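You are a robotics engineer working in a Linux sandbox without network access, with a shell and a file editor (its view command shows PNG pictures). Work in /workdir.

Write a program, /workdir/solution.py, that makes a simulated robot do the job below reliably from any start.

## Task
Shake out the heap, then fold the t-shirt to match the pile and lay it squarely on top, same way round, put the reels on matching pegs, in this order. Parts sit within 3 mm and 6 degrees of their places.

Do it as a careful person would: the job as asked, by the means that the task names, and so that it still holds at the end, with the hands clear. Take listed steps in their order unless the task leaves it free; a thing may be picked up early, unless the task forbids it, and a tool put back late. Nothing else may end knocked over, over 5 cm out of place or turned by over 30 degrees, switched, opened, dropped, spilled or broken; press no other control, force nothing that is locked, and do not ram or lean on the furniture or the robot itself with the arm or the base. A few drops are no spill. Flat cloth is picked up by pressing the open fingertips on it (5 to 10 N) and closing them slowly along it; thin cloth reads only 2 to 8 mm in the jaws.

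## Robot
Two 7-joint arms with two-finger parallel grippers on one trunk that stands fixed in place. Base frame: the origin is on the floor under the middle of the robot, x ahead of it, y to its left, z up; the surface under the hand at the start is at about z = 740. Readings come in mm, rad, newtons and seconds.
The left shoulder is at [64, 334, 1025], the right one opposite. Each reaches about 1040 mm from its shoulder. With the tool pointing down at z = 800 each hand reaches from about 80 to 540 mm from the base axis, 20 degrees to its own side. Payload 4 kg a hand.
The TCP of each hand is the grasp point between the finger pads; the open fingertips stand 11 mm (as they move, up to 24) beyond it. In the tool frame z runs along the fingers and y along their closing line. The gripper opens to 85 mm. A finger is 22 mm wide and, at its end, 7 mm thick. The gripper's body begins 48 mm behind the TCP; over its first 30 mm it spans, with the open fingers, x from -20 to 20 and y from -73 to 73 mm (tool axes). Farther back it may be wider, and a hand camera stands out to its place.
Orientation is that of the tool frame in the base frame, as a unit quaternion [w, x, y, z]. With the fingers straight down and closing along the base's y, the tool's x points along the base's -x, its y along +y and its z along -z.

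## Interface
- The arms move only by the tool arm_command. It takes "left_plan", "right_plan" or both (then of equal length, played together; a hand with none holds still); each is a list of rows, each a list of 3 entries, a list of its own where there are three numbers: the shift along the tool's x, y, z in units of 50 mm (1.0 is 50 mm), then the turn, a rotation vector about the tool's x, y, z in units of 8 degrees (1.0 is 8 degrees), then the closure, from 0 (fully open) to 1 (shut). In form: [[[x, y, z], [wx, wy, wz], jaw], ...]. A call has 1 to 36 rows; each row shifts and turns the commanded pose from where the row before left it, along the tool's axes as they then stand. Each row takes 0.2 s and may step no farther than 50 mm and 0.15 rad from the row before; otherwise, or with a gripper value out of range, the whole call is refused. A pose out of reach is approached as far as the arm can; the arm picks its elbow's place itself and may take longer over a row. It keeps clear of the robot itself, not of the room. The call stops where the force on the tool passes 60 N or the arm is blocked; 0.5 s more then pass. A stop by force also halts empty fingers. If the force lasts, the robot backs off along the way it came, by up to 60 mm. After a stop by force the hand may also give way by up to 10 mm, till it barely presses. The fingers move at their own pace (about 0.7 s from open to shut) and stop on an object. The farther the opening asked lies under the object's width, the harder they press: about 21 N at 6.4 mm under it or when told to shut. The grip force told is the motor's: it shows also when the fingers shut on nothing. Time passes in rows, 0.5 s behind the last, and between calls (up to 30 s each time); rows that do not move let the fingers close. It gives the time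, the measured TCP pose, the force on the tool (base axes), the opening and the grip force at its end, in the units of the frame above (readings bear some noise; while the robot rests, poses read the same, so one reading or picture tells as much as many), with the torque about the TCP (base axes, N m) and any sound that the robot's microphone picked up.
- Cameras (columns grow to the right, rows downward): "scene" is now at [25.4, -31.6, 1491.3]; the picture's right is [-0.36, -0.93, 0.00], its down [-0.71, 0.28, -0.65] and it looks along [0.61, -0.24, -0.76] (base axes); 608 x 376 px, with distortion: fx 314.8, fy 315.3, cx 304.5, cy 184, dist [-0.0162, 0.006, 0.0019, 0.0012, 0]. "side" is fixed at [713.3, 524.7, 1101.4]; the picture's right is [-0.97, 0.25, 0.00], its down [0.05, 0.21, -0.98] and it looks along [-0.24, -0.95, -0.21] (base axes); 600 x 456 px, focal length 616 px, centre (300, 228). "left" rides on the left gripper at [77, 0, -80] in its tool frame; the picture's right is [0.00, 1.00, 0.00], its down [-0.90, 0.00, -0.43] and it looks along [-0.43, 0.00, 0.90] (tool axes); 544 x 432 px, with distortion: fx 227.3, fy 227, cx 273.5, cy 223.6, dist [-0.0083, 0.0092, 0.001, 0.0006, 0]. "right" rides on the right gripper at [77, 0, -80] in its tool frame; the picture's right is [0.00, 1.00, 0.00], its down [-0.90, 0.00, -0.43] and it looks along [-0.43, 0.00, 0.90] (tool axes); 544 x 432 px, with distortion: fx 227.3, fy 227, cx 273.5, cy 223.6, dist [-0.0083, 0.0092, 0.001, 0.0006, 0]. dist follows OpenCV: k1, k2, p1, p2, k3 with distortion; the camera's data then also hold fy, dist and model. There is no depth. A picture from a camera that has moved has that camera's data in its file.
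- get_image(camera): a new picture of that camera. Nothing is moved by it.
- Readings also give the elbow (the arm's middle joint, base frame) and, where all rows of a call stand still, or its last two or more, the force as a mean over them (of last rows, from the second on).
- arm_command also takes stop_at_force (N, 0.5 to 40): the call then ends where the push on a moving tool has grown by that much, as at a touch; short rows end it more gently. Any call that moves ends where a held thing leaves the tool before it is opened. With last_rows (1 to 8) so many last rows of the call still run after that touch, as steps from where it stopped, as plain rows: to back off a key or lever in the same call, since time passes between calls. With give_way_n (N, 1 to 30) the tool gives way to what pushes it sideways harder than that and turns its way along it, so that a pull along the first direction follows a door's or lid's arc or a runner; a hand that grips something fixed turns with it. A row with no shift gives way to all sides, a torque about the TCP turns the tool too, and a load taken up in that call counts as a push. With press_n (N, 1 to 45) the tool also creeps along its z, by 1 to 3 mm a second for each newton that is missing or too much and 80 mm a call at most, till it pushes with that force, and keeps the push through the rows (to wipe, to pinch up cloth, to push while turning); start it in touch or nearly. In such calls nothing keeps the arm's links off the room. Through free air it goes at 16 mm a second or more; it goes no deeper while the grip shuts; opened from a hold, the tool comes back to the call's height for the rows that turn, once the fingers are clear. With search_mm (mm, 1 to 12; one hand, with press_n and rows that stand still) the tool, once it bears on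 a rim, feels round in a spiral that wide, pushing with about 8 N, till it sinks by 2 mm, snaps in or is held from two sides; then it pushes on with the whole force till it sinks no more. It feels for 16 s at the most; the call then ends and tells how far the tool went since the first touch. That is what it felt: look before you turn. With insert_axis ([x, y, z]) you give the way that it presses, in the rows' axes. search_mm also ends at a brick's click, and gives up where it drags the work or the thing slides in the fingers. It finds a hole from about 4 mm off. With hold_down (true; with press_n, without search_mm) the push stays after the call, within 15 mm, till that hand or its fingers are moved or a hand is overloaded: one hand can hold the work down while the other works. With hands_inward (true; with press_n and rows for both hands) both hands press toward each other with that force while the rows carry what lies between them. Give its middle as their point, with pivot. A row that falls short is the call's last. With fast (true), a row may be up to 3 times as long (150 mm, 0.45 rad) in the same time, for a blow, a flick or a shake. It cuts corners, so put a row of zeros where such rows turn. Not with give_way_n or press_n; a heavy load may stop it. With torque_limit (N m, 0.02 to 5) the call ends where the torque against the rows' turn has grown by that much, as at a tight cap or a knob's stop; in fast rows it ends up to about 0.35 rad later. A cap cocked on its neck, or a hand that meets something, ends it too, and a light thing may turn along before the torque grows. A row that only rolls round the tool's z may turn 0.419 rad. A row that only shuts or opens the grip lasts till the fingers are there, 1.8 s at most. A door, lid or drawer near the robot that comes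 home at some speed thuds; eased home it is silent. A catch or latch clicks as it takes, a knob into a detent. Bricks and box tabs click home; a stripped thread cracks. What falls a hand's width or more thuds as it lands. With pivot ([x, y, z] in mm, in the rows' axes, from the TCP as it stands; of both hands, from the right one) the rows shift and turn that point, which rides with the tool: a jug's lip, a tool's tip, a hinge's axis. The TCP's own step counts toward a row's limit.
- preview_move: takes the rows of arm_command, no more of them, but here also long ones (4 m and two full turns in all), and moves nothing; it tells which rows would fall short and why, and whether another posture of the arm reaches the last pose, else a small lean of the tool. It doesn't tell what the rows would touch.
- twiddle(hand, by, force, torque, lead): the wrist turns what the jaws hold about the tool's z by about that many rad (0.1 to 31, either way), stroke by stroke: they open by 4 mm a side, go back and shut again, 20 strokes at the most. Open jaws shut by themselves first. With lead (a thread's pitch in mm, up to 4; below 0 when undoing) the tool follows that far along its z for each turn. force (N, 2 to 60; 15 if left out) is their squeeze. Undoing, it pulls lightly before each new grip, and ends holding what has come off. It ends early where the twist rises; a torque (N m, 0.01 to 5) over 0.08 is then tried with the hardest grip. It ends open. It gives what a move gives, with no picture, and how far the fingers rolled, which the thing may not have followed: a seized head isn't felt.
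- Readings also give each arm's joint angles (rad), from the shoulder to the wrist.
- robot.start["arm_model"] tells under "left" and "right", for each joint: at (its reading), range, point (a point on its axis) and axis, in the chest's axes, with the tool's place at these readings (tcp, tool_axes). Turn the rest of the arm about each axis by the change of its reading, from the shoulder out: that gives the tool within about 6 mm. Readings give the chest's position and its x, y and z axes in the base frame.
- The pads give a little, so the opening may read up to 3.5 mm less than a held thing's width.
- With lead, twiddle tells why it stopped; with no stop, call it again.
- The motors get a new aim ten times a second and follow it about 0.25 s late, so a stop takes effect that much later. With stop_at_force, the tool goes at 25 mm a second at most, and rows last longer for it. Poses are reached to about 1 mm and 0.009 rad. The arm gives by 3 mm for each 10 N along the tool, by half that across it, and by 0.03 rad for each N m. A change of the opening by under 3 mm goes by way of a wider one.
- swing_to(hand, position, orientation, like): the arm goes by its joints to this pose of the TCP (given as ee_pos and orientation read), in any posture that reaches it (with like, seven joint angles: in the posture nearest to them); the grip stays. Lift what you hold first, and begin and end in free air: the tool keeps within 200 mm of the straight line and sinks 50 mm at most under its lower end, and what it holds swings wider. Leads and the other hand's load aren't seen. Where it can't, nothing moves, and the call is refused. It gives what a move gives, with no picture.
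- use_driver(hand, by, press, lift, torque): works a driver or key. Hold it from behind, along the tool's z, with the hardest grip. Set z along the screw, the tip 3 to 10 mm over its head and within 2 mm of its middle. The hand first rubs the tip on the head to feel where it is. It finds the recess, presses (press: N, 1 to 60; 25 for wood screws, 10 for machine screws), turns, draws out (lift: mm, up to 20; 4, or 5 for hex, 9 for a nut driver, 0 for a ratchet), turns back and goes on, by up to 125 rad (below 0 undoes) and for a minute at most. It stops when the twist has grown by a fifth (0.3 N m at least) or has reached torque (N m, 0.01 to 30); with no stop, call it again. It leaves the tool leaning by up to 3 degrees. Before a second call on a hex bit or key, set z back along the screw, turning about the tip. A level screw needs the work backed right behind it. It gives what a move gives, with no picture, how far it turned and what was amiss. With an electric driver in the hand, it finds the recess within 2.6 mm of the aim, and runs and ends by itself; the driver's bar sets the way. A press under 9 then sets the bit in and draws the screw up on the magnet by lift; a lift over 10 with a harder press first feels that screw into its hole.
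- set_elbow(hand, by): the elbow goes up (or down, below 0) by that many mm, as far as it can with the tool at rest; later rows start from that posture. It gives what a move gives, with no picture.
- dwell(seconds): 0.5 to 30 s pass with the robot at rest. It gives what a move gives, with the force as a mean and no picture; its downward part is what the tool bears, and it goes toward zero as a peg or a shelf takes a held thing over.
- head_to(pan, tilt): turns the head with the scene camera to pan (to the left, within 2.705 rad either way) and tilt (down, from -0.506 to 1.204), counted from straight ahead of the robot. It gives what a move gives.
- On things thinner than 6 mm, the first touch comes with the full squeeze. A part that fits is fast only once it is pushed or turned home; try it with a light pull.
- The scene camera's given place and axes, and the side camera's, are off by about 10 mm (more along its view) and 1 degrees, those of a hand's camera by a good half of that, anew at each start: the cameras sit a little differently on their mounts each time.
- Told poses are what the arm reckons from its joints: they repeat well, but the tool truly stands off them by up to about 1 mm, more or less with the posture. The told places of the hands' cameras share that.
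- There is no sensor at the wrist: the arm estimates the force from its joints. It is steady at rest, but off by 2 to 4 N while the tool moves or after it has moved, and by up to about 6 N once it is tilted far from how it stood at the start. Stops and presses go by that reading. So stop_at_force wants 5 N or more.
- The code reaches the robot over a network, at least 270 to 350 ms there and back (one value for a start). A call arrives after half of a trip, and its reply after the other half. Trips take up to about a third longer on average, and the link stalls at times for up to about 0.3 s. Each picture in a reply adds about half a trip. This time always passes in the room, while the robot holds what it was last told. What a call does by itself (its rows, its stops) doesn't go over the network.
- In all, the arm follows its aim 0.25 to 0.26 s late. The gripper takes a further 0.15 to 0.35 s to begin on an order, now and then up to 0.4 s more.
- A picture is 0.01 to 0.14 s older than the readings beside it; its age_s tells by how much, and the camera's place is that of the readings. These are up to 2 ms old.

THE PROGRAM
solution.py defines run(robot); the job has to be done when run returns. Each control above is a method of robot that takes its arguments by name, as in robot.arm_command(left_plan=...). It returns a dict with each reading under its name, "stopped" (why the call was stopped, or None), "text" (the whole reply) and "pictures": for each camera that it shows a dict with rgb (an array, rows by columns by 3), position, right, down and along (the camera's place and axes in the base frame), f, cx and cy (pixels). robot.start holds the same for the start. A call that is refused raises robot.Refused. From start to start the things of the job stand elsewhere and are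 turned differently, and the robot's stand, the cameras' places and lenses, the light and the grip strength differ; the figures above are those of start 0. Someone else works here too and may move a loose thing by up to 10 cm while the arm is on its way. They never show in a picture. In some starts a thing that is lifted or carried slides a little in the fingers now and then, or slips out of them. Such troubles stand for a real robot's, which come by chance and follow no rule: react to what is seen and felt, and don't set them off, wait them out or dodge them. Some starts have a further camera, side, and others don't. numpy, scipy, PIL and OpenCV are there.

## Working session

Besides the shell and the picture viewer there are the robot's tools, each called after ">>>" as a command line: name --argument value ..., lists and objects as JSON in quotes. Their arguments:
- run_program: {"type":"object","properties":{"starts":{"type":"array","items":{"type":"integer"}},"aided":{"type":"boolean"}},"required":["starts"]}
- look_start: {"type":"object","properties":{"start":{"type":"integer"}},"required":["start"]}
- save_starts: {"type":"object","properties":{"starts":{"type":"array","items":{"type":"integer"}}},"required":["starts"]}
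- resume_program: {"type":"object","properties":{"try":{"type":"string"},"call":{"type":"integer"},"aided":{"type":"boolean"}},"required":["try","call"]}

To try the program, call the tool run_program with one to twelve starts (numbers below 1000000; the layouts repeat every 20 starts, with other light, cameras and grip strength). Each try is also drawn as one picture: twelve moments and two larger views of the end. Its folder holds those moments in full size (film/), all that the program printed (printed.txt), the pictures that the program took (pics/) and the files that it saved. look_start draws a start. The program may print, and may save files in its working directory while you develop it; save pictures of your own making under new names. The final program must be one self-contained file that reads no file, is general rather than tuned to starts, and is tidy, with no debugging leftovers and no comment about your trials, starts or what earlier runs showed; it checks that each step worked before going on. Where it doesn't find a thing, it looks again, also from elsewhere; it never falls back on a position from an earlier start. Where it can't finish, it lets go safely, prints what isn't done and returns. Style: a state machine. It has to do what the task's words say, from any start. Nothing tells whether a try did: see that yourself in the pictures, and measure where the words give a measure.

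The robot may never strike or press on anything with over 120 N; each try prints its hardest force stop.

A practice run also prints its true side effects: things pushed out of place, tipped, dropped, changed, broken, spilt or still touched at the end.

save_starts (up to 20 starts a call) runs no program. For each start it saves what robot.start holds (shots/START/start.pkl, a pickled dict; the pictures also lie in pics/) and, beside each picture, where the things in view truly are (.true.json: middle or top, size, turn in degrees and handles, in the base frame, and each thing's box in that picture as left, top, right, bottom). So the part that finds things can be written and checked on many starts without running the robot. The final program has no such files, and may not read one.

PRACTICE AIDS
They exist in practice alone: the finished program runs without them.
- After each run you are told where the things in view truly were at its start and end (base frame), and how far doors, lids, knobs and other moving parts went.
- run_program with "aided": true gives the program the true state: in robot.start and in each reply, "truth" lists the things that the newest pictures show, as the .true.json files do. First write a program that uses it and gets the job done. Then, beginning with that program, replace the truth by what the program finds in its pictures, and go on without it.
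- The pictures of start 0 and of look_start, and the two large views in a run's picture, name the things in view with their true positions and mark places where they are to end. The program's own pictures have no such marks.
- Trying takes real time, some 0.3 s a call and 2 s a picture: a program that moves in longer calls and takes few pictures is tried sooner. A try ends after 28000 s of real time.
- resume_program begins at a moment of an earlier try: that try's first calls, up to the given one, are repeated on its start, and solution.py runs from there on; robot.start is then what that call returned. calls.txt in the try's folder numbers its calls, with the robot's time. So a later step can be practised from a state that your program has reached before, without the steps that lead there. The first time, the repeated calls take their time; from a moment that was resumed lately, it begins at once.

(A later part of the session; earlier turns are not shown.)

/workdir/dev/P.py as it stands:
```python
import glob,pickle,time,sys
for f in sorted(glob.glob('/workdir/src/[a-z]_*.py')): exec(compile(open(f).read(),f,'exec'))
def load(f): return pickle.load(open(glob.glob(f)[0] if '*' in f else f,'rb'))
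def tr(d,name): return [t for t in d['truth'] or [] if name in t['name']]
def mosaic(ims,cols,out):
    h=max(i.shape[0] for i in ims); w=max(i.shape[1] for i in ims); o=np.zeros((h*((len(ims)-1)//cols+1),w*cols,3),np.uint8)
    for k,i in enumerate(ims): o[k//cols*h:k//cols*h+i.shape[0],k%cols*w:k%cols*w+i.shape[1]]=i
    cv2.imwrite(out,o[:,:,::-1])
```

>>> run_program --starts '[24,25,26,27,28,29,30,31,32,33,34,35]' --aided true

```text
start 24: the program ran to its end; ended at 464 s after 169 calls; force stops 0; side effects: none; picture: runs/011_start24/film.png
truly, at the start (base frame, mm): mended teal t-shirt middle [557.0, -112.0, 773.0], its own corners (two of the hem, then the upper outer ends) [[459.0, -138.0, 742.0], [550.0, -150.0, 742.0], [630.0, -179.0, 743.0], [516.0, -44.0, 744.0]], the middle of its top edge [659.0, -78.0, 749.0], 22% lying open; blue darning wool reel middle [435.0, -399.0, 758.0], turned -110.0 degrees; green darning wool reel middle [541.0, -550.0, 758.0], turned -61.0 degrees; orange darning wool reel middle [542.0, -403.0, 758.0], turned -71.0 degrees; purple darning wool reel middle [635.0, -544.0, 758.0], turned -111.0 degrees; red darning wool reel middle [630.0, -415.0, 758.0], turned -103.0 degrees; yellow darning wool reel middle [588.0, -480.0, 758.0], turned -77.0 degrees; folded teal t-shirt middle [436.0, 281.0, 770.0], turned -88.0 degrees; folded teal t-shirt middle [442.0, 286.0, 750.0], turned -91.0 degrees
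truly, at the end (base frame, mm): mended teal t-shirt middle [449.0, 273.0, 797.0], its own corners (two of the hem, then the upper outer ends) [[503.0, 345.0, 801.0], [511.0, 216.0, 782.0], [574.0, 241.0, 749.0], [465.0, 267.0, 810.0]], the middle of its top edge [517.0, 310.0, 799.0], 29% lying open; blue darning wool reel middle [435.0, -399.0, 758.0], turned -110.0 degrees; green darning wool reel middle [541.0, -550.0, 758.0], turned -61.0 degrees; orange darning wool reel middle [542.0, -403.0, 758.0], turned -71.0 degrees; purple darning wool reel middle [635.0, -544.0, 758.0], turned -111.0 degrees; red darning wool reel middle [630.0, -415.0, 758.0], turned -103.0 degrees; yellow darning wool reel middle [588.0, -480.0, 758.0], turned -77.0 degrees; black pressure disc middle [485.0, 565.0, 747.0], turned -90.0 degrees; green punch barrel middle [515.0, 670.0, 810.0], turned -90.0 degrees; orange grip ring middle [568.0, 562.0, 750.0], turned -90.0 degrees; folded teal t-shirt middle [436.0, 281.0, 770.0], turned -88.0 degrees; folded teal t-shirt middle [442.0, 286.0, 750.0], turned -91.0 degrees; dark green screw cap middle [620.0, 630.0, 762.0], turned -90.0 degrees; clear guard tube middle [485.0, 775.0, 757.0], turned -90.0 degrees; yellow topped needle middle [582.0, 775.0, 787.0], turned 0.0 degrees; yellow topped needle middle [582.0, 805.0, 787.0], turned 0.0 degrees

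start 25: the program ran to its end; ended at 451 s after 159 calls; force stops 0; side effects: none; picture: runs/011_start25/film.png
truly, at the start (base frame, mm): mended teal t-shirt middle [563.0, -128.0, 773.0], its own corners (two of the hem, then the upper outer ends) [[661.0, -102.0, 742.0], [570.0, -90.0, 742.0], [490.0, -61.0, 743.0], [604.0, -196.0, 744.0]], the middle of its top edge [461.0, -162.0, 749.0], 22% lying open; blue darning wool reel middle [465.0, -398.0, 758.0], turned -69.0 degrees; green darning wool reel middle [581.0, -541.0, 758.0], turned -63.0 degrees; orange darning wool reel middle [586.0, -430.0, 758.0], turned -92.0 degrees; purple darning wool reel middle [682.0, -566.0, 758.0], turned -113.0 degrees; red darning wool reel middle [641.0, -408.0, 758.0], turned -80.0 degrees; yellow darning wool reel middle [532.0, -436.0, 758.0], turned -102.0 degrees; folded teal t-shirt middle [644.0, 299.0, 770.0], turned -61.0 degrees; folded teal t-shirt middle [645.0, 307.0, 750.0], turned -64.0 degrees
truly, at the end (base frame, mm): mended teal t-shirt middle [657.0, 307.0, 798.0], its own corners (two of the hem, then the upper outer ends) [[685.0, 319.0, 783.0], [715.0, 323.0, 787.0], [684.0, 282.0, 803.0], [701.0, 415.0, 745.0]], the middle of its top edge [735.0, 336.0, 781.0], 27% lying open; blue darning wool reel middle [465.0, -398.0, 758.0], turned -69.0 degrees; green darning wool reel middle [581.0, -541.0, 758.0], turned -63.0 degrees; orange darning wool reel middle [586.0, -430.0, 758.0], turned -92.0 degrees; purple darning wool reel middle [682.0, -566.0, 758.0], turned -113.0 degrees; red darning wool reel middle [641.0, -408.0, 758.0], turned -80.0 degrees; yellow darning wool reel middle [532.0, -436.0, 758.0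], turned -102.0 degrees; black pressure disc middle [485.0, 565.0, 747.0], turned -90.0 degrees; green punch barrel middle [515.0, 670.0, 810.0], turned -90.0 degrees; orange grip ring middle [568.0, 562.0, 750.0], turned -90.0 degrees; dark green screw cap middle [620.0, 630.0, 762.0], turned -90.0 degrees; folded teal t-shirt middle [644.0, 299.0, 770.0], turned -61.0 degrees; folded teal t-shirt middle [645.0, 307.0, 750.0], turned -64.0 degrees; clear guard tube middle [485.0, 775.0, 757.0], turned -90.0 degrees; yellow topped needle middle [582.0, 775.0, 787.0], turned 0.0 degrees

start 26: the program ran to its end; ended at 440 s after 159 calls; force stops 0; side effects: none; picture: runs/011_start26/film.png
truly, at the start (base frame, mm): mended teal t-shirt middle [563.0, -128.0, 773.0], its own corners (two of the hem, then the upper outer ends) [[661.0, -102.0, 742.0], [570.0, -90.0, 742.0], [490.0, -61.0, 743.0], [604.0, -196.0, 744.0]], the middle of its top edge [461.0, -162.0, 749.0], 22% lying open; blue darning wool reel middle [440.0, -404.0, 758.0], turned -66.0 degrees; green darning wool reel middle [575.0, -545.0, 758.0], turned -113.0 degrees; orange darning wool reel middle [502.0, -404.0, 758.0], turned -103.0 degrees; purple darning wool reel middle [482.0, -475.0, 758.0], turned -124.0 degrees; red darning wool reel middle [587.0, -408.0, 758.0], turned -84.0 degrees; yellow darning wool reel middle [643.0, -520.0, 758.0], turned -84.0 degrees; folded teal t-shirt middle [423.0, 274.0, 770.0], turned -72.0 degrees
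truly, at the end (base frame, mm): mended teal t-shirt middle [439.0, 284.0, 796.0], its own corners (two of the hem, then the upper outer ends) [[506.0, 302.0, 782.0], [494.0, 305.0, 803.0], [467.0, 260.0, 796.0], [492.0, 395.0, 743.0]], the middle of its top edge [517.0, 296.0, 800.0], 27% lying open; blue darning wool reel middle [440.0, -404.0, 758.0], turned -66.0 degrees; green darning wool reel middle [575.0, -545.0, 758.0], turned -113.0 degrees; orange darning wool reel middle [502.0, -404.0, 758.0], turned -103.0 degrees; purple darning wool reel middle [482.0, -475.0, 758.0], turned -124.0 degrees; red darning wool reel middle [587.0, -408.0, 758.0], turned -84.0 degrees; yellow darning wool reel middle [643.0, -520.0, 758.0], turned -84.0 degrees; black pressure disc middle [485.0, 565.0, 747.0], turned -90.0 degrees; green punch barrel middle [515.0, 670.0, 810.0], turned -90.0 degrees; orange grip ring middle [568.0, 562.0, 750.0], turned -90.0 degrees; folded teal t-shirt middle [423.0, 273.0, 770.0], turned -72.0 degrees; folded teal t-shirt middle [426.0, 284.0, 750.0], turned -74.0 degrees; dark green screw cap middle [620.0, 630.0, 762.0], turned -90.0 degrees; clear guard tube middle [485.0, 775.0, 757.0], turned -90.0 degrees; yellow topped needle middle [582.0, 775.0, 787.0], turned 0.0 degrees; yellow topped needle middle [582.0, 805.0, 787.0], turned 0.0 degrees

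start 27: the program ran to its end; ended at 482 s after 173 calls; force stops 0; side effects: none; picture: runs/011_start27/film.png
truly, at the start (base frame, mm): mended teal t-shirt middle [563.0, -128.0, 773.0], its own corners (two of the hem, then the upper outer ends) [[661.0, -102.0, 742.0], [570.0, -90.0, 742.0], [490.0, -61.0, 743.0], [604.0, -196.0, 744.0]], the middle of its top edge [461.0, -162.0, 749.0], 22% lying open; blue darning wool reel middle [495.0, -405.0, 758.0], turned -85.0 degrees; green darning wool reel middle [541.0, -533.0, 758.0], turned -97.0 degrees; orange darning wool reel middle [570.0, -417.0, 758.0], turned -95.0 degrees; purple darning wool reel middle [666.0, -541.0, 758.0], turned -105.0 degrees; red darning wool reel middle [649.0, -428.0, 758.0], turned -93.0 degrees; yellow darning wool reel middle [601.0, -513.0, 758.0], turned -112.0 degrees; folded teal t-shirt middle [441.0, 268.0, 770.0], turned -120.0 degrees; folded teal t-shirt middle [443.0, 272.0, 750.0], turned -122.0 degrees
truly, at the end (base frame, mm): mended teal t-shirt middle [426.0, 270.0, 798.0], its own corners (two of the hem, then the upper outer ends) [[491.0, 267.0, 788.0], [470.0, 196.0, 786.0], [414.0, 243.0, 793.0], [427.0, 255.0, 805.0]], the middle of its top edge [505.0, 213.0, 783.0], 26% lying open; blue darning wool reel middle [495.0, -405.0, 758.0], turned -85.0 degrees; green darning wool reel middle [541.0, -533.0, 758.0], turned -97.0 degrees; orange darning wool reel middle [570.0, -417.0, 758.0], turned -95.0 degrees; purple darning wool reel middle [666.0, -541.0, 758.0], turned -105.0 degrees; red darning wool reel middle [649.0, -428.0, 758.0], turned -93.0 degrees; yellow darning wool reel middle [601.0, -513.0, 758.0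], turned -112.0 degrees; black pressure disc middle [485.0, 565.0, 747.0], turned -90.0 degrees; green punch barrel middle [515.0, 670.0, 810.0], turned -90.0 degrees; orange grip ring middle [568.0, 562.0, 750.0], turned -90.0 degrees; folded teal t-shirt middle [441.0, 268.0, 770.0], turned -120.0 degrees; folded teal t-shirt middle [443.0, 272.0, 750.0], turned -122.0 degrees; dark green screw cap middle [620.0, 630.0, 762.0], turned -90.0 degrees; clear guard tube middle [485.0, 775.0, 757.0], turned -90.0 degrees; yellow topped needle middle [582.0, 775.0, 787.0], turned 0.0 degrees; yellow topped needle middle [582.0, 805.0, 787.0], turned 0.0 degrees

start 28: the program ran to its end; ended at 417 s after 145 calls; force stops 0; side effects: none; picture: runs/011_start28/film.png
truly, at the start (base frame, mm): mended teal t-shirt middle [563.0, -127.0, 773.0], its own corners (two of the hem, then the upper outer ends) [[661.0, -102.0, 742.0], [570.0, -90.0, 742.0], [490.0, -60.0, 743.0], [604.0, -196.0, 744.0]], the middle of its top edge [461.0, -161.0, 749.0], 22% lying open; blue darning wool reel middle [460.0, -423.0, 758.0], turned -73.0 degrees; green darning wool reel middle [516.0, -399.0, 758.0], turned -95.0 degrees; orange darning wool reel middle [578.0, -407.0, 758.0], turned -92.0 degrees; purple darning wool reel middle [564.0, -532.0, 758.0], turned -123.0 degrees; red darning wool reel middle [639.0, -405.0, 758.0], turned -104.0 degrees; yellow darning wool reel middle [760.0, -544.0, 758.0], turned -85.0 degrees
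truly, at the end (base frame, mm): mended teal t-shirt middle [367.0, -45.0, 750.0], its own corners (two of the hem, then the upper outer ends) [[358.0, -262.0, 742.0], [346.0, -215.0, 761.0], [453.0, 43.0, 745.0], [492.0, -46.0, 748.0]], the middle of its top edge [352.0, 143.0, 742.0], 47% lying open; blue darning wool reel middle [460.0, -423.0, 758.0], turned -73.0 degrees; green darning wool reel middle [516.0, -399.0, 758.0], turned -95.0 degrees; orange darning wool reel middle [578.0, -407.0, 758.0], turned -92.0 degrees; purple darning wool reel middle [564.0, -532.0, 758.0], turned -123.0 degrees; red darning wool reel middle [639.0, -405.0, 758.0], turned -104.0 degrees; yellow darning wool reel middle [760.0, -544.0, 758.0], turned -85.0 degrees; black pressure disc middle [485.0, 565.0, 747.0], turned -90.0 degrees; green punch barrel middle [515.0, 670.0, 810.0], turned -90.0 degrees; orange grip ring middle [568.0, 562.0, 750.0], turned -90.0 degrees; dark green screw cap middle [620.0, 630.0, 762.0], turned -90.0 degrees; folded teal t-shirt middle [667.0, 368.0, 770.0], turned -105.0 degrees; folded teal t-shirt middle [671.0, 371.0, 750.0], turned -107.0 degrees; clear guard tube middle [485.0, 775.0, 757.0], turned -90.0 degrees

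start 29: the program ran to its end; ended at 523 s after 191 calls; force stops 0; side effects: none; picture: runs/011_start29/film.png
truly, at the start (base frame, mm): mended teal t-shirt middle [563.0, -127.0, 773.0], its own corners (two of the hem, then the upper outer ends) [[661.0, -102.0, 742.0], [570.0, -90.0, 742.0], [490.0, -60.0, 743.0], [604.0, -196.0, 744.0]], the middle of its top edge [461.0, -161.0, 749.0], 22% lying open; blue darning wool reel middle [473.0, -409.0, 758.0], turned -95.0 degrees; green darning wool reel middle [520.0, -510.0, 758.0], turned -89.0 degrees; orange darning wool reel middle [572.0, -421.0, 758.0], turned -58.0 degrees; purple darning wool reel middle [619.0, -545.0, 758.0], turned -95.0 degrees; red darning wool reel middle [648.0, -400.0, 758.0], turned -101.0 degrees; yellow darning wool reel middle [685.0, -537.0, 758.0], turned -98.0 degrees
truly, at the end (base frame, mm): mended teal t-shirt middle [512.0, 322.0, 785.0], its own corners (two of the hem, then the upper outer ends) [[513.0, 205.0, 756.0], [489.0, 192.0, 751.0], [517.0, 225.0, 787.0], [607.0, 436.0, 783.0]], the middle of its top edge [619.0, 388.0, 783.0], 29% lying open; blue darning wool reel middle [473.0, -409.0, 758.0], turned -95.0 degrees; green darning wool reel middle [520.0, -510.0, 758.0], turned -89.0 degrees; orange darning wool reel middle [572.0, -421.0, 758.0], turned -58.0 degrees; purple darning wool reel middle [619.0, -545.0, 758.0], turned -95.0 degrees; red darning wool reel middle [648.0, -400.0, 758.0], turned -101.0 degrees; yellow darning wool reel middle [685.0, -537.0, 758.0], turned -98.0 degrees; black pressure disc middle [485.0, 565.0, 747.0], turned -90.0 degrees; folded teal t-shirt middle [556.0, 352.0, 770.0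], turned -66.0 degrees; green punch barrel middle [515.0, 670.0, 810.0], turned -90.0 degrees; orange grip ring middle [568.0, 562.0, 750.0], turned -90.0 degrees; folded teal t-shirt middle [558.0, 363.0, 750.0], turned -69.0 degrees; dark green screw cap middle [620.0, 630.0, 762.0], turned -90.0 degrees; clear guard tube middle [485.0, 775.0, 757.0], turned -90.0 degrees

start 30: the program ran to its end; ended at 418 s after 145 calls; force stops 0; side effects: none; picture: runs/011_start30/film.png
truly, at the start (base frame, mm): mended teal t-shirt middle [557.0, -112.0, 773.0], its own corners (two of the hem, then the upper outer ends) [[459.0, -138.0, 742.0], [550.0, -150.0, 742.0], [630.0, -179.0, 743.0], [516.0, -44.0, 744.0]], the middle of its top edge [659.0, -78.0, 749.0], 22% lying open; blue darning wool reel middle [502.0, -425.0, 758.0], turned -65.0 degrees; green darning wool reel middle [510.0, -515.0, 758.0], turned -91.0 degrees; orange darning wool reel middle [583.0, -423.0, 758.0], turned -100.0 degrees; purple darning wool reel middle [613.0, -542.0, 758.0], turned -89.0 degrees; red darning wool reel middle [636.0, -418.0, 758.0], turned -90.0 degrees; yellow darning wool reel middle [608.0, -488.0, 758.0], turned -84.0 degrees
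truly, at the end (base frame, mm): mended teal t-shirt middle [483.0, -89.0, 755.0], its own corners (two of the hem, then the upper outer ends) [[350.0, 66.0, 743.0], [488.0, 23.0, 743.0], [494.0, -197.0, 741.0], [452.0, -149.0, 741.0]], the middle of its top edge [631.0, -189.0, 748.0], 44% lying open; blue darning wool reel middle [502.0, -425.0, 758.0], turned -65.0 degrees; green darning wool reel middle [510.0, -515.0, 758.0], turned -91.0 degrees; orange darning wool reel middle [583.0, -423.0, 758.0], turned -100.0 degrees; purple darning wool reel middle [613.0, -542.0, 758.0], turned -89.0 degrees; red darning wool reel middle [636.0, -418.0, 758.0], turned -90.0 degrees; yellow darning wool reel middle [608.0, -488.0, 758.0], turned -84.0 degrees; black pressure disc middle [485.0, 565.0, 747.0], turned -90.0 degrees; green punch barrel middle [515.0, 670.0, 810.0], turned -90.0 degrees; orange grip ring middle [568.0, 562.0, 750.0], turned -90.0 degrees; folded teal t-shirt middle [441.0, 283.0, 770.0], turned -85.0 degrees; folded teal t-shirt middle [447.0, 290.0, 750.0], turned -88.0 degrees; dark green screw cap middle [620.0, 630.0, 762.0], turned -90.0 degrees

start 31: the program ran to its end; ended at 510 s after 187 calls; force stops 0; side effects: none; picture: runs/011_start31/film.png
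truly, at the start (base frame, mm): mended teal t-shirt middle [557.0, -112.0, 773.0], its own corners (two of the hem, then the upper outer ends) [[459.0, -138.0, 742.0], [550.0, -150.0, 742.0], [630.0, -179.0, 743.0], [516.0, -44.0, 744.0]], the middle of its top edge [659.0, -78.0, 749.0], 22% lying open; blue darning wool reel middle [440.0, -406.0, 758.0], turned -105.0 degrees; green darning wool reel middle [510.0, -530.0, 758.0], turned -108.0 degrees; orange darning wool reel middle [536.0, -396.0, 758.0], turned -101.0 degrees; purple darning wool reel middle [562.0, -472.0, 758.0], turned -85.0 degrees; red darning wool reel middle [645.0, -401.0, 758.0], turned -103.0 degrees; yellow darning wool reel middle [657.0, -530.0, 758.0], turned -98.0 degrees
truly, at the end (base frame, mm): mended teal t-shirt middle [582.0, 314.0, 800.0], its own corners (two of the hem, then the upper outer ends) [[611.0, 310.0, 782.0], [571.0, 297.0, 782.0], [639.0, 221.0, 764.0], [676.0, 379.0, 749.0]], the middle of its top edge [652.0, 283.0, 783.0], 27% lying open; blue darning wool reel middle [440.0, -406.0, 758.0], turned -105.0 degrees; green darning wool reel middle [510.0, -530.0, 758.0], turned -108.0 degrees; orange darning wool reel middle [536.0, -396.0, 758.0], turned -101.0 degrees; purple darning wool reel middle [562.0, -472.0, 758.0], turned -85.0 degrees; red darning wool reel middle [645.0, -401.0, 758.0], turned -103.0 degrees; yellow darning wool reel middle [657.0, -530.0, 758.0], turned -98.0 degrees; black pressure disc middle [485.0, 565.0, 747.0], turned -90.0 degrees; green punch barrel middle [515.0, 670.0, 810.0], turned -90.0 degrees; folded teal t-shirt middle [556.0, 329.0, 770.0], turned -110.0 degrees; orange grip ring middle [568.0, 562.0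, 750.0], turned -90.0 degrees; folded teal t-shirt middle [559.0, 332.0, 750.0], turned -112.0 degrees; dark green screw cap middle [620.0, 630.0, 762.0], turned -90.0 degrees; clear guard tube middle [485.0, 775.0, 757.0], turned -90.0 degrees; yellow topped needle middle [582.0, 775.0, 787.0], turned 0.0 degrees; yellow topped needle middle [582.0, 805.0, 787.0], turned 0.0 degrees

start 32: the program ran to its end; ended at 430 s after 151 calls; force stops 0; side effects: none; picture: runs/011_start32/film.png
truly, at the start (base frame, mm): mended teal t-shirt middle [557.0, -112.0, 773.0], its own corners (two of the hem, then the upper outer ends) [[459.0, -138.0, 742.0], [550.0, -150.0, 742.0], [630.0, -179.0, 743.0], [516.0, -44.0, 744.0]], the middle of its top edge [659.0, -78.0, 749.0], 22% lying open; blue darning wool reel middle [500.0, -414.0, 758.0], turned -110.0 degrees; green darning wool reel middle [633.0, -567.0, 758.0], turned -72.0 degrees; orange darning wool reel middle [562.0, -413.0, 758.0], turned -104.0 degrees; purple darning wool reel middle [574.0, -509.0, 758.0], turned -103.0 degrees; red darning wool reel middle [638.0, -427.0, 758.0], turned -87.0 degrees; yellow darning wool reel middle [748.0, -552.0, 758.0], turned -72.0 degrees
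truly, at the end (base frame, mm): mended teal t-shirt middle [362.0, -38.0, 752.0], its own corners (two of the hem, then the upper outer ends) [[380.0, -210.0, 745.0], [419.0, -196.0, 742.0], [481.0, 25.0, 744.0], [403.0, -20.0, 777.0]], the middle of its top edge [327.0, 140.0, 743.0], 47% lying open; blue darning wool reel middle [500.0, -414.0, 758.0], turned -110.0 degrees; green darning wool reel middle [633.0, -567.0, 758.0], turned -72.0 degrees; orange darning wool reel middle [562.0, -413.0, 758.0], turned -104.0 degrees; purple darning wool reel middle [574.0, -509.0, 758.0], turned -103.0 degrees; red darning wool reel middle [638.0, -427.0, 758.0], turned -87.0 degrees; yellow darning wool reel middle [748.0, -552.0, 758.0], turned -72.0 degrees; black pressure disc middle [485.0, 565.0, 747.0], turned -90.0 degrees; green punch barrel middle [515.0, 670.0, 810.0], turned -90.0 degrees; orange grip ring middle [568.0, 562.0, 750.0], turned -90.0 degrees; dark green screw cap middle [620.0, 630.0, 762.0], turned -90.0 degrees; folded teal t-shirt middle [663.0, 351.0, 770.0], turned -87.0 degrees; folded teal t-shirt middle [669.0, 356.0, 750.0], turned -90.0 degrees; clear guard tube middle [485.0, 775.0, 757.0], turned -90.0 degrees

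start 33: the program ran to its end; ended at 411 s after 147 calls; force stops 0; side effects: none; picture: runs/011_start33/film.png
truly, at the start (base frame, mm): mended teal t-shirt middle [563.0, -127.0, 773.0], its own corners (two of the hem, then the upper outer ends) [[661.0, -102.0, 742.0], [570.0, -90.0, 742.0], [490.0, -60.0, 743.0], [604.0, -196.0, 744.0]], the middle of its top edge [461.0, -161.0, 749.0], 22% lying open; blue darning wool reel middle [507.0, -399.0, 758.0], turned -110.0 degrees; green darning wool reel middle [452.0, -429.0, 758.0], turned -91.0 degrees; orange darning wool reel middle [574.0, -419.0, 758.0], turned -81.0 degrees; purple darning wool reel middle [553.0, -483.0, 758.0], turned -105.0 degrees; red darning wool reel middle [648.0, -397.0, 758.0], turned -97.0 degrees; yellow darning wool reel middle [685.0, -536.0, 758.0], turned -96.0 degrees
truly, at the end (base frame, mm): mended teal t-shirt middle [472.0, -65.0, 757.0], its own corners (two of the hem, then the upper outer ends) [[428.0, -126.0, 742.0], [576.0, -221.0, 742.0], [563.0, -134.0, 747.0], [295.0, 82.0, 750.0]], the middle of its top edge [488.0, 10.0, 744.0], 35% lying open; blue darning wool reel middle [507.0, -399.0, 758.0], turned -110.0 degrees; green darning wool reel middle [452.0, -429.0, 758.0], turned -91.0 degrees; orange darning wool reel middle [574.0, -419.0, 758.0], turned -81.0 degrees; purple darning wool reel middle [553.0, -483.0, 758.0], turned -105.0 degrees; red darning wool reel middle [648.0, -397.0, 758.0], turned -97.0 degrees; yellow darning wool reel middle [685.0, -536.0, 758.0], turned -96.0 degrees; black pressure disc middle [485.0, 565.0, 747.0], turned -90.0 degrees; folded teal t-shirt middle [523.0, 342.0, 770.0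], turned -72.0 degrees; folded teal t-shirt middle [526.0, 353.0, 750.0], turned -75.0 degrees; green punch barrel middle [515.0, 670.0, 810.0], turned -90.0 degrees; orange grip ring middle [568.0, 562.0, 750.0], turned -90.0 degrees; dark green screw cap middle [620.0, 630.0, 762.0], turned -90.0 degrees

start 34: the program ran to its end; ended at 424 s after 147 calls; force stops 0; side effects: none; picture: runs/011_start34/film.png
truly, at the start (base frame, mm): mended teal t-shirt middle [557.0, -112.0, 773.0], its own corners (two of the hem, then the upper outer ends) [[459.0, -138.0, 742.0], [550.0, -150.0, 742.0], [630.0, -179.0, 743.0], [516.0, -44.0, 744.0]], the middle of its top edge [659.0, -78.0, 749.0], 22% lying open; blue darning wool reel middle [429.0, -405.0, 758.0], turned -115.0 degrees; green darning wool reel middle [630.0, -565.0, 758.0], turned -70.0 degrees; orange darning wool reel middle [563.0, -419.0, 758.0], turned -99.0 degrees; purple darning wool reel middle [697.0, -553.0, 758.0], turned -124.0 degrees; red darning wool reel middle [633.0, -428.0, 758.0], turned -97.0 degrees; yellow darning wool reel middle [608.0, -481.0, 758.0], turned -88.0 degrees
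truly, at the end (base frame, mm): mended teal t-shirt middle [366.0, -65.0, 750.0], its own corners (two of the hem, then the upper outer ends) [[359.0, -258.0, 742.0], [473.0, -210.0, 743.0], [317.0, -93.0, 768.0], [463.0, 7.0, 750.0]], the middle of its top edge [289.0, 117.0, 756.0], 52% lying open; blue darning wool reel middle [429.0, -405.0, 758.0], turned -115.0 degrees; green darning wool reel middle [630.0, -565.0, 758.0], turned -70.0 degrees; orange darning wool reel middle [563.0, -419.0, 758.0], turned -99.0 degrees; purple darning wool reel middle [697.0, -553.0, 758.0], turned -124.0 degrees; red darning wool reel middle [633.0, -428.0, 758.0], turned -97.0 degrees; yellow darning wool reel middle [608.0, -481.0, 758.0], turned -88.0 degrees; black pressure disc middle [485.0, 565.0, 747.0], turned -90.0 degrees; green punch barrel middle [515.0, 670.0, 810.0], turned -90.0 degrees; orange grip ring middle [568.0, 562.0, 750.0], turned -90.0 degrees; folded teal t-shirt middle [571.0, 341.0, 770.0], turned -65.0 degrees; folded teal t-shirt middle [573.0, 350.0, 750.0], turned -68.0 degrees; dark green screw cap middle [620.0, 630.0, 762.0], turned -90.0 degrees; clear guard tube middle [485.0, 775.0, 757.0], turned -90.0 degrees

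start 35: the program ran to its end; ended at 416 s after 147 calls; force stops 0; side effects: none; picture: runs/011_start35/film.png
truly, at the start (base frame, mm): mended teal t-shirt middle [557.0, -112.0, 773.0], its own corners (two of the hem, then the upper outer ends) [[459.0, -138.0, 742.0], [550.0, -150.0, 742.0], [630.0, -179.0, 743.0], [516.0, -44.0, 744.0]], the middle of its top edge [659.0, -78.0, 749.0], 22% lying open; blue darning wool reel middle [459.0, -426.0, 758.0], turned -103.0 degrees; green darning wool reel middle [589.0, -576.0, 758.0], turned -58.0 degrees; orange darning wool reel middle [534.0, -413.0, 758.0], turned -93.0 degrees; purple darning wool reel middle [539.0, -500.0, 758.0], turned -72.0 degrees; red darning wool reel middle [636.0, -419.0, 758.0], turned -71.0 degrees; yellow darning wool reel middle [645.0, -509.0, 758.0], turned -88.0 degrees
truly, at the end (base frame, mm): mended teal t-shirt middle [445.0, -59.0, 754.0], its own corners (two of the hem, then the upper outer ends) [[565.0, -151.0, 742.0], [564.0, -194.0, 746.0], [455.0, -54.0, 752.0], [448.0, -44.0, 753.0]], the middle of its top edge [309.0, 77.0, 750.0], 45% lying open; blue darning wool reel middle [459.0, -426.0, 758.0], turned -103.0 degrees; green darning wool reel middle [589.0, -576.0, 758.0], turned -58.0 degrees; orange darning wool reel middle [534.0, -413.0, 758.0], turned -93.0 degrees; purple darning wool reel middle [539.0, -500.0, 758.0], turned -72.0 degrees; red darning wool reel middle [636.0, -419.0, 758.0], turned -71.0 degrees; yellow darning wool reel middle [645.0, -509.0, 758.0], turned -88.0 degrees; black pressure disc middle [485.0, 565.0, 747.0], turned -90.0 degrees; green punch barrel middle [515.0, 670.0, 810.0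], turned -90.0 degrees; orange grip ring middle [568.0, 562.0, 750.0], turned -90.0 degrees; dark green screw cap middle [620.0, 630.0, 762.0], turned -90.0 degrees; folded teal t-shirt middle [623.0, 299.0, 770.0], turned -55.0 degrees; folded teal t-shirt middle [623.0, 303.0, 750.0], turned -57.0 degrees; clear guard tube middle [485.0, 775.0, 757.0], turned -90.0 degrees
```

```bash
cd /workdir; for s in $(seq 24 35); do echo "$s: $(grep -E '^==|SETBACK|VAR|packet|^half|^stack' runs/011_start$s/log.txt | sed -E 's/\[\[.*\]\]//; s/==STEP //; s/==//' | tr '\n' ' ' | cut -c1-420)"; done; for s in $(seq 12 23); do echo "$s: $(grep -E '^==' runs/010_start$s/log.txt | sed -E 's/\[\[.*\]\]//; s/==STEP//; s/==//' | tr '\n' ' ')"; done
cd dev; fs=""; for s in 28 30 32 33 34 35; do fs="$fs $(ls ../runs/011_start$s/p*right_look_at_shirt.pkl | head -8 | tr '\n' ' ')"; done; python3 m.py ../v/a.png 8 2.9 200:760:-360:200 $fs
```

```text
24: ONE TIPS  TIPS  TIPS  HEM  False VAR s15 2 1 0 f1 a1 f2 SETBACK a side of the shirt did not fold in a2 half half 2 9.8 packet 7.9 [215. 212.] 14 stack stack 1 0 True 4.5 [{'l': [-16, -4, -76]}, {'l': [1, 7, -89]}] 
25: ONE TIPS  TIPS  TIPS  HEM  False VAR sweep 2 1 0 f1 a1 f2 a2 half half 2 15.4 packet 2.2 [203. 176.] 1 stack stack 1 0 True 0.5 [{'l': [-16, 0, -89]}, {'l': [31, 16, -63]}] 
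26: ONE TIPS  TIPS  TIPS  HEM  False VAR none 1 1 0 f1 a1 f2 a2 half half 1 10.4 packet 2.1 [205. 188.] 178 stack stack 1 0 False 4.7 [{'l': [16, -1, -92]}, {'l': [14, 24, -72]}] 
27: ONE TIPS  TIPS  TIPS  HEM  False VAR s20 2 1 1 f1 a1 f2 a2 half half 2 18.5 packet 2.2 [203. 172.] 2 stack stack 1 1 True 28.0 [{'l': [-14, -24, 92], 'r': [-16, 13, 92]}, {'l': [9, -51, 59], 'r': [11, -9, 59]}] 
28: ONE TIPS  TIPS  ONE TIPS  ONE TIPS  ONE TIPS  
29: ONE TIPS  TIPS  ONE TIPS  TIPS  HEM  False VAR none 1 -1 0 f1 a1 f2 a2 half half 1 9.6 packet 1.9 [208. 181.] 178 stack stack -1 0 False 13.2 [{'l': [-6, -35, -92]}, {'l': [-26, -10, -67]}] 
30: ONE TIPS  TIPS  TIPS  ONE TIPS  ONE TIPS  ONE 
31: ONE TIPS  TIPS  ONE TIPS  TIPS  HEM  False VAR sweep 1 1 0 f1 a1 f2 a2 half half 1 8.7 packet 2.6 [212. 181.] 179 stack stack 1 0 False 2.3 [{'l': [16, 0, -91]}, {'l': [21, -18, -110]}] 
32: ONE TIPS  TIPS  TIPS  TIPS  ONE TIPS  TIPS  TIPS  
33: ONE TIPS  TIPS  ONE TIPS  TIPS  TIPS  TIPS  ONE 
34: ONE TIPS  ONE TIPS  ONE TIPS  ONE TIPS  TIPS  
35: ONE TIPS  TIPS  TIPS  ONE TIPS  TIPS  TIPS  ONE 
12: ONE TIPS  TIPS  TIPS  HEM  False   
13: ONE TIPS  TIPS  TIPS  HEM  False   
14: ONE TIPS  TIPS  TIPS  HEM  False   
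15: ONE TIPS  TIPS  TIPS  HEM  False   
16: ONE TIPS  TIPS  HEM  True HEM  False HEM  False HEM  False HEM  False 
17: ONE TIPS  TIPS  TIPS  HEM  False   
18: ONE TIPS  TIPS  TIPS  HEM  False   
19: ONE TIPS  TIPS  TIPS  HEM  False   
20: ONE TIPS  TIPS  TIPS  HEM  False   
21: ONE TIPS  TIPS  ONE TIPS  HEM  False   
22: ONE TIPS  TIPS  TIPS  HEM  False   
23: ONE TIPS  TIPS  TIPS  HEM  False   
```

View /workdir/v/a.png

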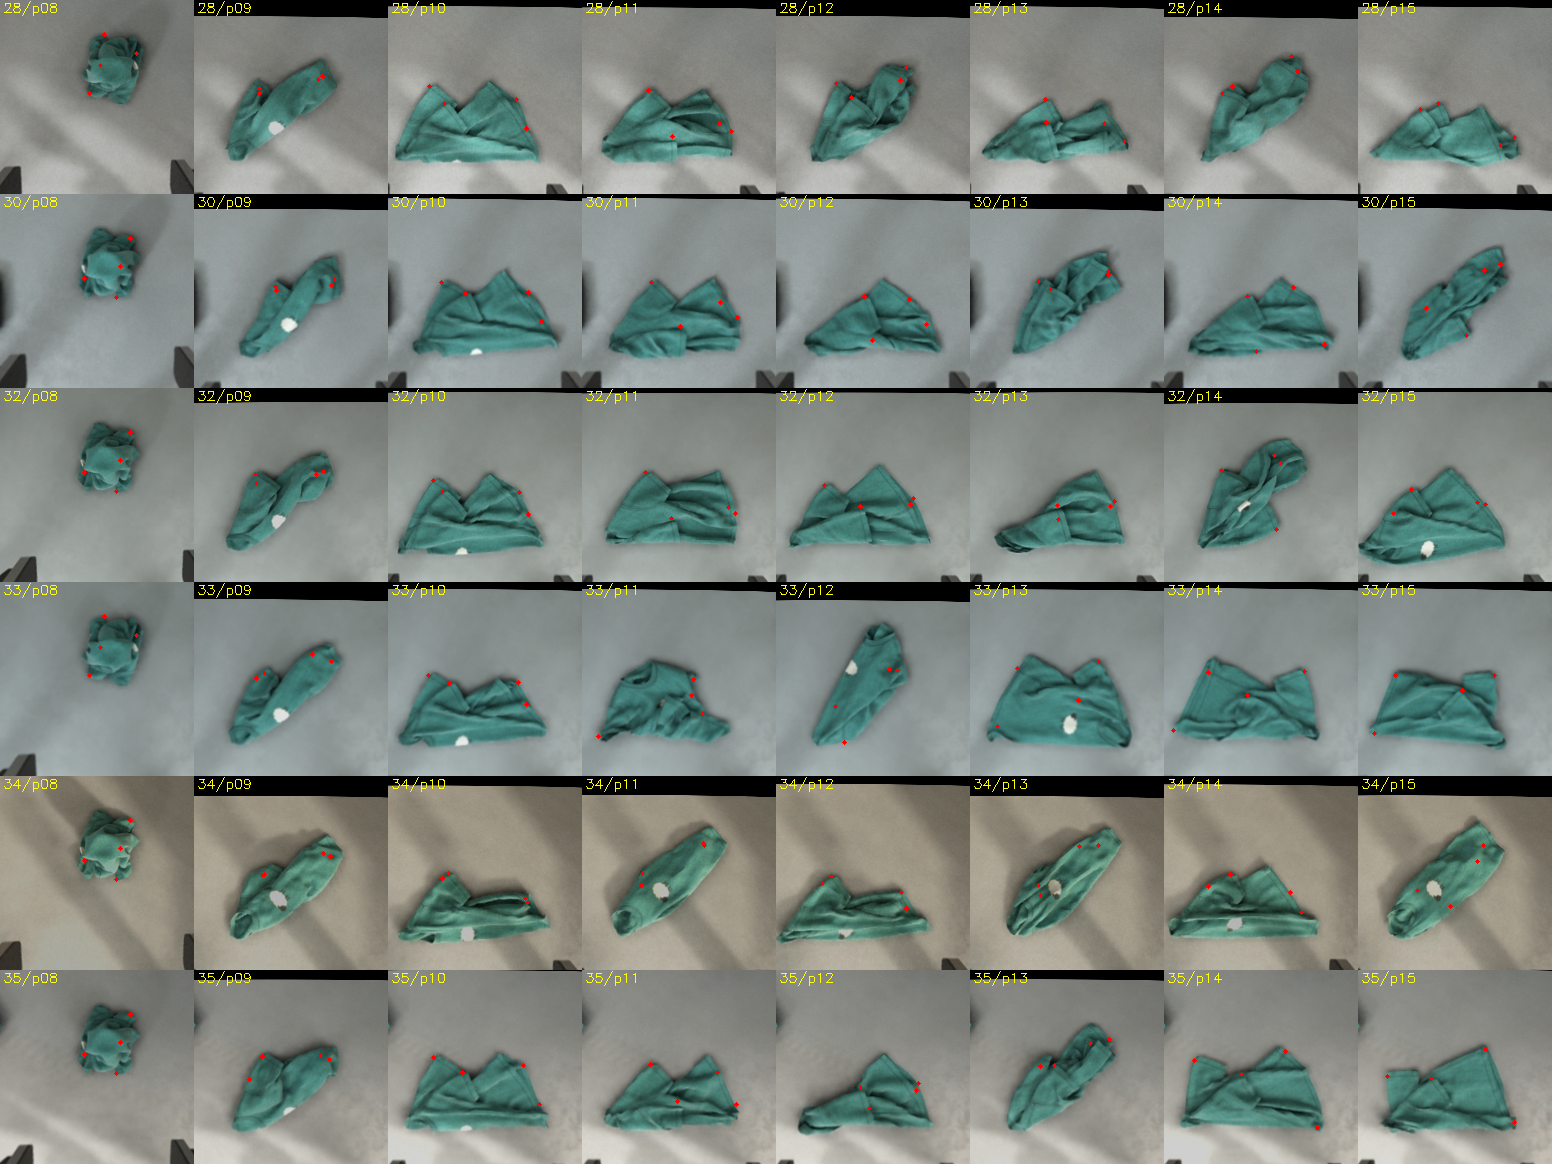

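```bash
cd /workdir/dev; fs=""; for s in 12 13 14 15 17 18 19 20; do fs="$fs $(ls ../runs/010_start$s/p*right_look_at_shirt.pkl | head -5 | tail -4| tr '\n' ' ')"; done;  for s in 24 25 26 27; do fs="$fs $(ls ../runs/011_start$s/p*right_look_at_shirt.pkl | head -5 |tail -4| tr '\n' ' ')"; done; python3 m.py ../v/a.png 8 2.9 200:760:-360:200 $fs; cd ..; grep -A22 '==ONE' runs/010_start12/log.txt | head -24 | cut -c1-200; grep -A22 '==ONE' runs/011_start32/log.txt | head -24 | cut -c1-200
```

```text
==ONE
#19 t=56.6 R46 travel<rest r:449,-450,984 w85.1 F1,0,-1 e-1  | 459,-138,742 550,-150,742 630,-179,743 516,-44,744 659,-78,749 o0.22 z852
#20 t=60.8 R49 travel<pinch l:647,-76,884 w85.1 F1,1,1 e7  | 459,-138,742 550,-150,742 630,-179,743 516,-44,744 659,-78,749 o0.22 z852
#21 t=62.9 R57 pinch<shake_by_one_tip l:647,-76,799 w42.0 F1,2,0 e3  | 459,-138,742 550,-150,742 630,-179,743 516,-44,744 659,-78,749 o0.22 z852
#22 t=65.4 R75 pinch<shake_by_one_tip l:648,-77,768 w42.0 F0,1,4 e4 stopped in row 3 (left hand): F by as much as was asked; the c | 459,-138,742 550,-150,742 630,-180,742 516,-44,744 657,-79,753 o0.2
#23 t=67.3 R91 pinch<shake_by_one_tip l:648,-78,770 w2.9 F0,1,3 e4  | 459,-138,742 550,-150,742 641,-178,745 521,-41,743 651,-84,751 o0.23 z842
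#24 t=70.5 R118 carry<shake_by_one_tip l:618,-201,1244 w2.4 F1,1,-1 e-9  | 579,-237,862 583,-256,868 678,-182,1031 666,-194,1037 629,-209,1231 o0.12 z1238
#25 t=73.4 R138 carry<shake l:618,-200,1244 w2.4 F1,2,-1 e-8  | 583,-226,860 589,-251,866 668,-176,1030 659,-190,1036 629,-209,1231 o0.11 z1237
#26 t=77.4 R170 carry<shake_by_one_tip l:312,81,789 w2.4 F1,0,1 e-8  | 507,-160,745 512,-184,745 487,-1,741 469,-5,753 316,84,770 o0.36 z798
#27 t=79.4 R179 set_opening<release l:312,81,788 w49.9 F1,0,-1 e-8  | 507,-160,745 512,-184,744 487,-1,741 469,-6,753 303,92,747 o0.36 z798
#28 t=81.4 R182 release<shake_by_one_tip l:294,97,964 w49.9 F1,-1,0 e-4  | 507,-160,745 512,-184,744 487,-1,741 469,-6,753 303,92,747 o0.36 z798
#29 t=86.7 R186 travel<rest l:440,470,984 w49.9 F0,0,0 e1  | 507,-160,745 512,-184,744 487,-1,741 469,-6,753 303,92,747 o0.36 z798
#30 t=89.9 R189 travel<look r:470,-69,1155 w85.1 F1,1,0 e-2  | 507,-160,745 512,-184,744 487,-1,741 469,-6,753 303,92,747 o0.36 z798
#31 p09_right_look_at_shirt.pkl
==TIPS [[558.0, -206.0], [302.0, 94.0]]
#32 t=95.1 R195 travel<pinch r:551,-200,884 w85.1 F-1,0,0 e-3  | 507,-160,745 512,-184,744 487,-1,741 469,-6,753 303,92,747 o0.36 z798
#33 t=99.9 R200 travel<pinch l:307,86,884 w49.9 F-1,1,2 e1  | 507,-160,745 512,-184,744 487,-1,741 469,-6,753 303,92,747 o0.36 z798
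#34 t=102.0 R202 pinch<shake_by_two_tips l:306,86,789 w42.0 F0,-1,-1 e1 r:551,-200,790 w42.5 F0,1,-1 e-2  | 507,-160,745 512,-184,744 487,-1,741 469,-6,753 303,92,747 o0.36 z798
#35 t=104.2 R224 pinch<shake_by_two_tips l:308,85,766 w42.0 F0,1,1 e2 stopped in row 3 (left hand): F by as much as was asked; the c | 507,-160,745 512,-184,744 487,-1,741 469,-5,753 304,91,749 o0.36 
#36 t=106.4 R253 pinch<shake_by_two_tips r:551,-200,765 w42.5 F0,-1,1 e-2 stopped in row 3 (right hand): F by as much as was asked; the  | 507,-161,744 513,-183,744 487,-1,741 469,-5,753 304,91,749 o0
#37 t=108.1 R275 pinch<shake_by_two_tips l:308,85,768 w2.4 F2,1,2 e1 r:551,-200,767 w2.0 F-2,1,1 e-2  | 512,-166,743 524,-194,744 484,7,741 465,1,751 309,86,751 o0.37 z785
#38 t=110.7 R306 carry<shake_by_two_tips l:560,152,1083 w2.4 F1,0,0 e5 r:559,-252,1083 w2.0 F1,1,-2 e3  | 590,-186,933 586,-215,1004 586,6,920 570,50,885 563,152,1066 o0.28 z1079
#39 t=113.4 R326 carry<shake l:560,153,1083 w2.4 F0,-2,-1 e5 r:560,-253,1083 w2.0 F0,1,0 e3  | 586,-186,930 584,-215,1003 586,8,920 562,54,883 564,153,1066 o0.28 z1079
==ONE
#19 t=58.1 R69 travel<rest r:450,-450,984 w85.1 F2,0,0 e-1  | 459,-138,742 550,-150,742 630,-179,743 516,-44,744 659,-78,749 o0.22 z852
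#20 t=62.2 R75 travel<pinch l:648,-78,879 w85.1 F0,1,1 e5  | 459,-138,742 550,-150,742 630,-179,743 516,-44,744 659,-78,749 o0.22 z852
#21 t=63.9 R86 pinch<shake_by_one_tip l:649,-77,800 w42.5 F1,-1,1 e5  | 459,-138,742 550,-150,742 630,-179,743 516,-44,744 659,-78,749 o0.22 z852
#22 t=66.7 R124 pinch<shake_by_one_tip l:649,-77,767 w42.5 F0,0,4 e5 stopped in row 3 (left hand): F by as much as was asked; the c | 459,-138,742 550,-150,742 630,-180,742 516,-44,744 657,-79,752 o0.
#23 t=68.4 R146 pinch<shake_by_one_tip l:648,-78,769 w2.9 F-1,0,4 e5  | 459,-138,742 550,-150,742 640,-178,745 522,-41,742 651,-83,752 o0.23 z842
#24 t=71.9 R200 carry<shake_by_one_tip l:614,-207,1243 w2.9 F1,0,1 e-42  | 584,-256,857 601,-273,863 667,-159,1033 647,-174,1034 627,-213,1233 o0.12 z1237
#25 t=74.8 R227 carry<shake l:614,-207,1243 w2.9 F2,-2,1 e-43  | 588,-233,852 607,-260,862 678,-156,1035 658,-169,1036 627,-213,1233 o0.12 z1237
#26 t=78.9 R272 carry<shake_by_one_tip l:312,81,788 w2.9 F2,0,1 e-30  | 508,-154,753 519,-176,749 509,21,741 484,20,747 313,83,772 o0.34 z803
#27 t=80.6 R289 set_opening<release l:312,81,788 w50.4 F2,0,1 e-30  | 509,-154,753 519,-176,749 509,21,741 484,20,747 300,88,755 o0.34 z802
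#28 t=82.7 R303 release<shake_by_one_tip l:294,98,909 w50.4 F1,0,0 e-27  | 509,-154,753 519,-176,749 509,21,741 484,20,747 300,88,753 o0.35 z802
#29 t=88.9 R309 travel<rest l:440,470,984 w50.4 F0,-1,0 e1  | 509,-154,753 519,-176,749 509,21,741 484,20,747 300,88,753 o0.35 z802
#30 t=92.3 R312 travel<look r:470,-69,1154 w85.1 F1,-2,0 e-3  | 509,-154,753 519,-176,749 509,21,741 484,20,747 300,88,753 o0.35 z802
#31 p09_right_look_at_shirt.pkl
==TIPS [[564.0, -184.0], [298.0, 102.0]]
#32 t=98.0 R319 travel<pinch r:557,-179,879 w85.1 F2,-1,2 e-2  | 509,-154,753 519,-176,749 509,21,741 484,20,747 300,88,753 o0.35 z802
#33 t=103.2 R325 travel<pinch l:303,95,880 w50.4 F1,-1,0 e2  | 509,-154,753 519,-176,749 509,21,741 484,20,747 300,88,753 o0.35 z802
#34 t=105.4 R329 pinch<shake_by_two_tips l:304,96,789 w42.5 F1,0,1 e1 r:557,-178,789 w42.5 F1,-1,2 e-2  | 509,-154,753 519,-176,749 509,21,741 484,20,747 300,88,753 o0.35 z802
#35 t=107.7 R344 pinch<shake_by_two_tips l:304,95,766 w42.8 F0,1,3 e1 stopped in row 3 (left hand): F by as much as was asked; the c | 509,-154,753 519,-176,749 509,21,741 484,20,747 300,87,750 o0.35 
#36 t=110.1 R364 pinch<shake_by_two_tips r:557,-179,765 w42.5 F1,0,2 e-2 stopped in row 3 (right hand): F by as much as was asked; the  | 509,-154,749 516,-177,742 509,21,741 484,20,747 300,87,750 o0.
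#37 t=111.9 R384 pinch<shake_by_two_tips l:304,94,767 w2.9 F1,0,3 e1 r:556,-178,767 w2.3 F0,0,3 e-2  | 508,-160,744 530,-186,742 505,40,741 480,38,746 299,91,750 o0.35 z793
#38 t=114.6 R412 carry<shake_by_two_tips l:559,151,1083 w2.9 F1,-2,0 e7 r:560,-251,1083 w2.3 F1,1,1 e3  | 568,-190,917 584,-224,1008 602,4,919 568,66,884 553,152,1065 o0.27 z1080
#39 t=117.4 R434 carry<shake l:560,152,1083 w2.9 F2,-2,0 e7 r:560,-251,1083 w2.3 F1,1,0 e4  | 563,-189,914 583,-223,1008 586,2,920 561,69,883 554,153,1065 o0.27 z1080
--
```

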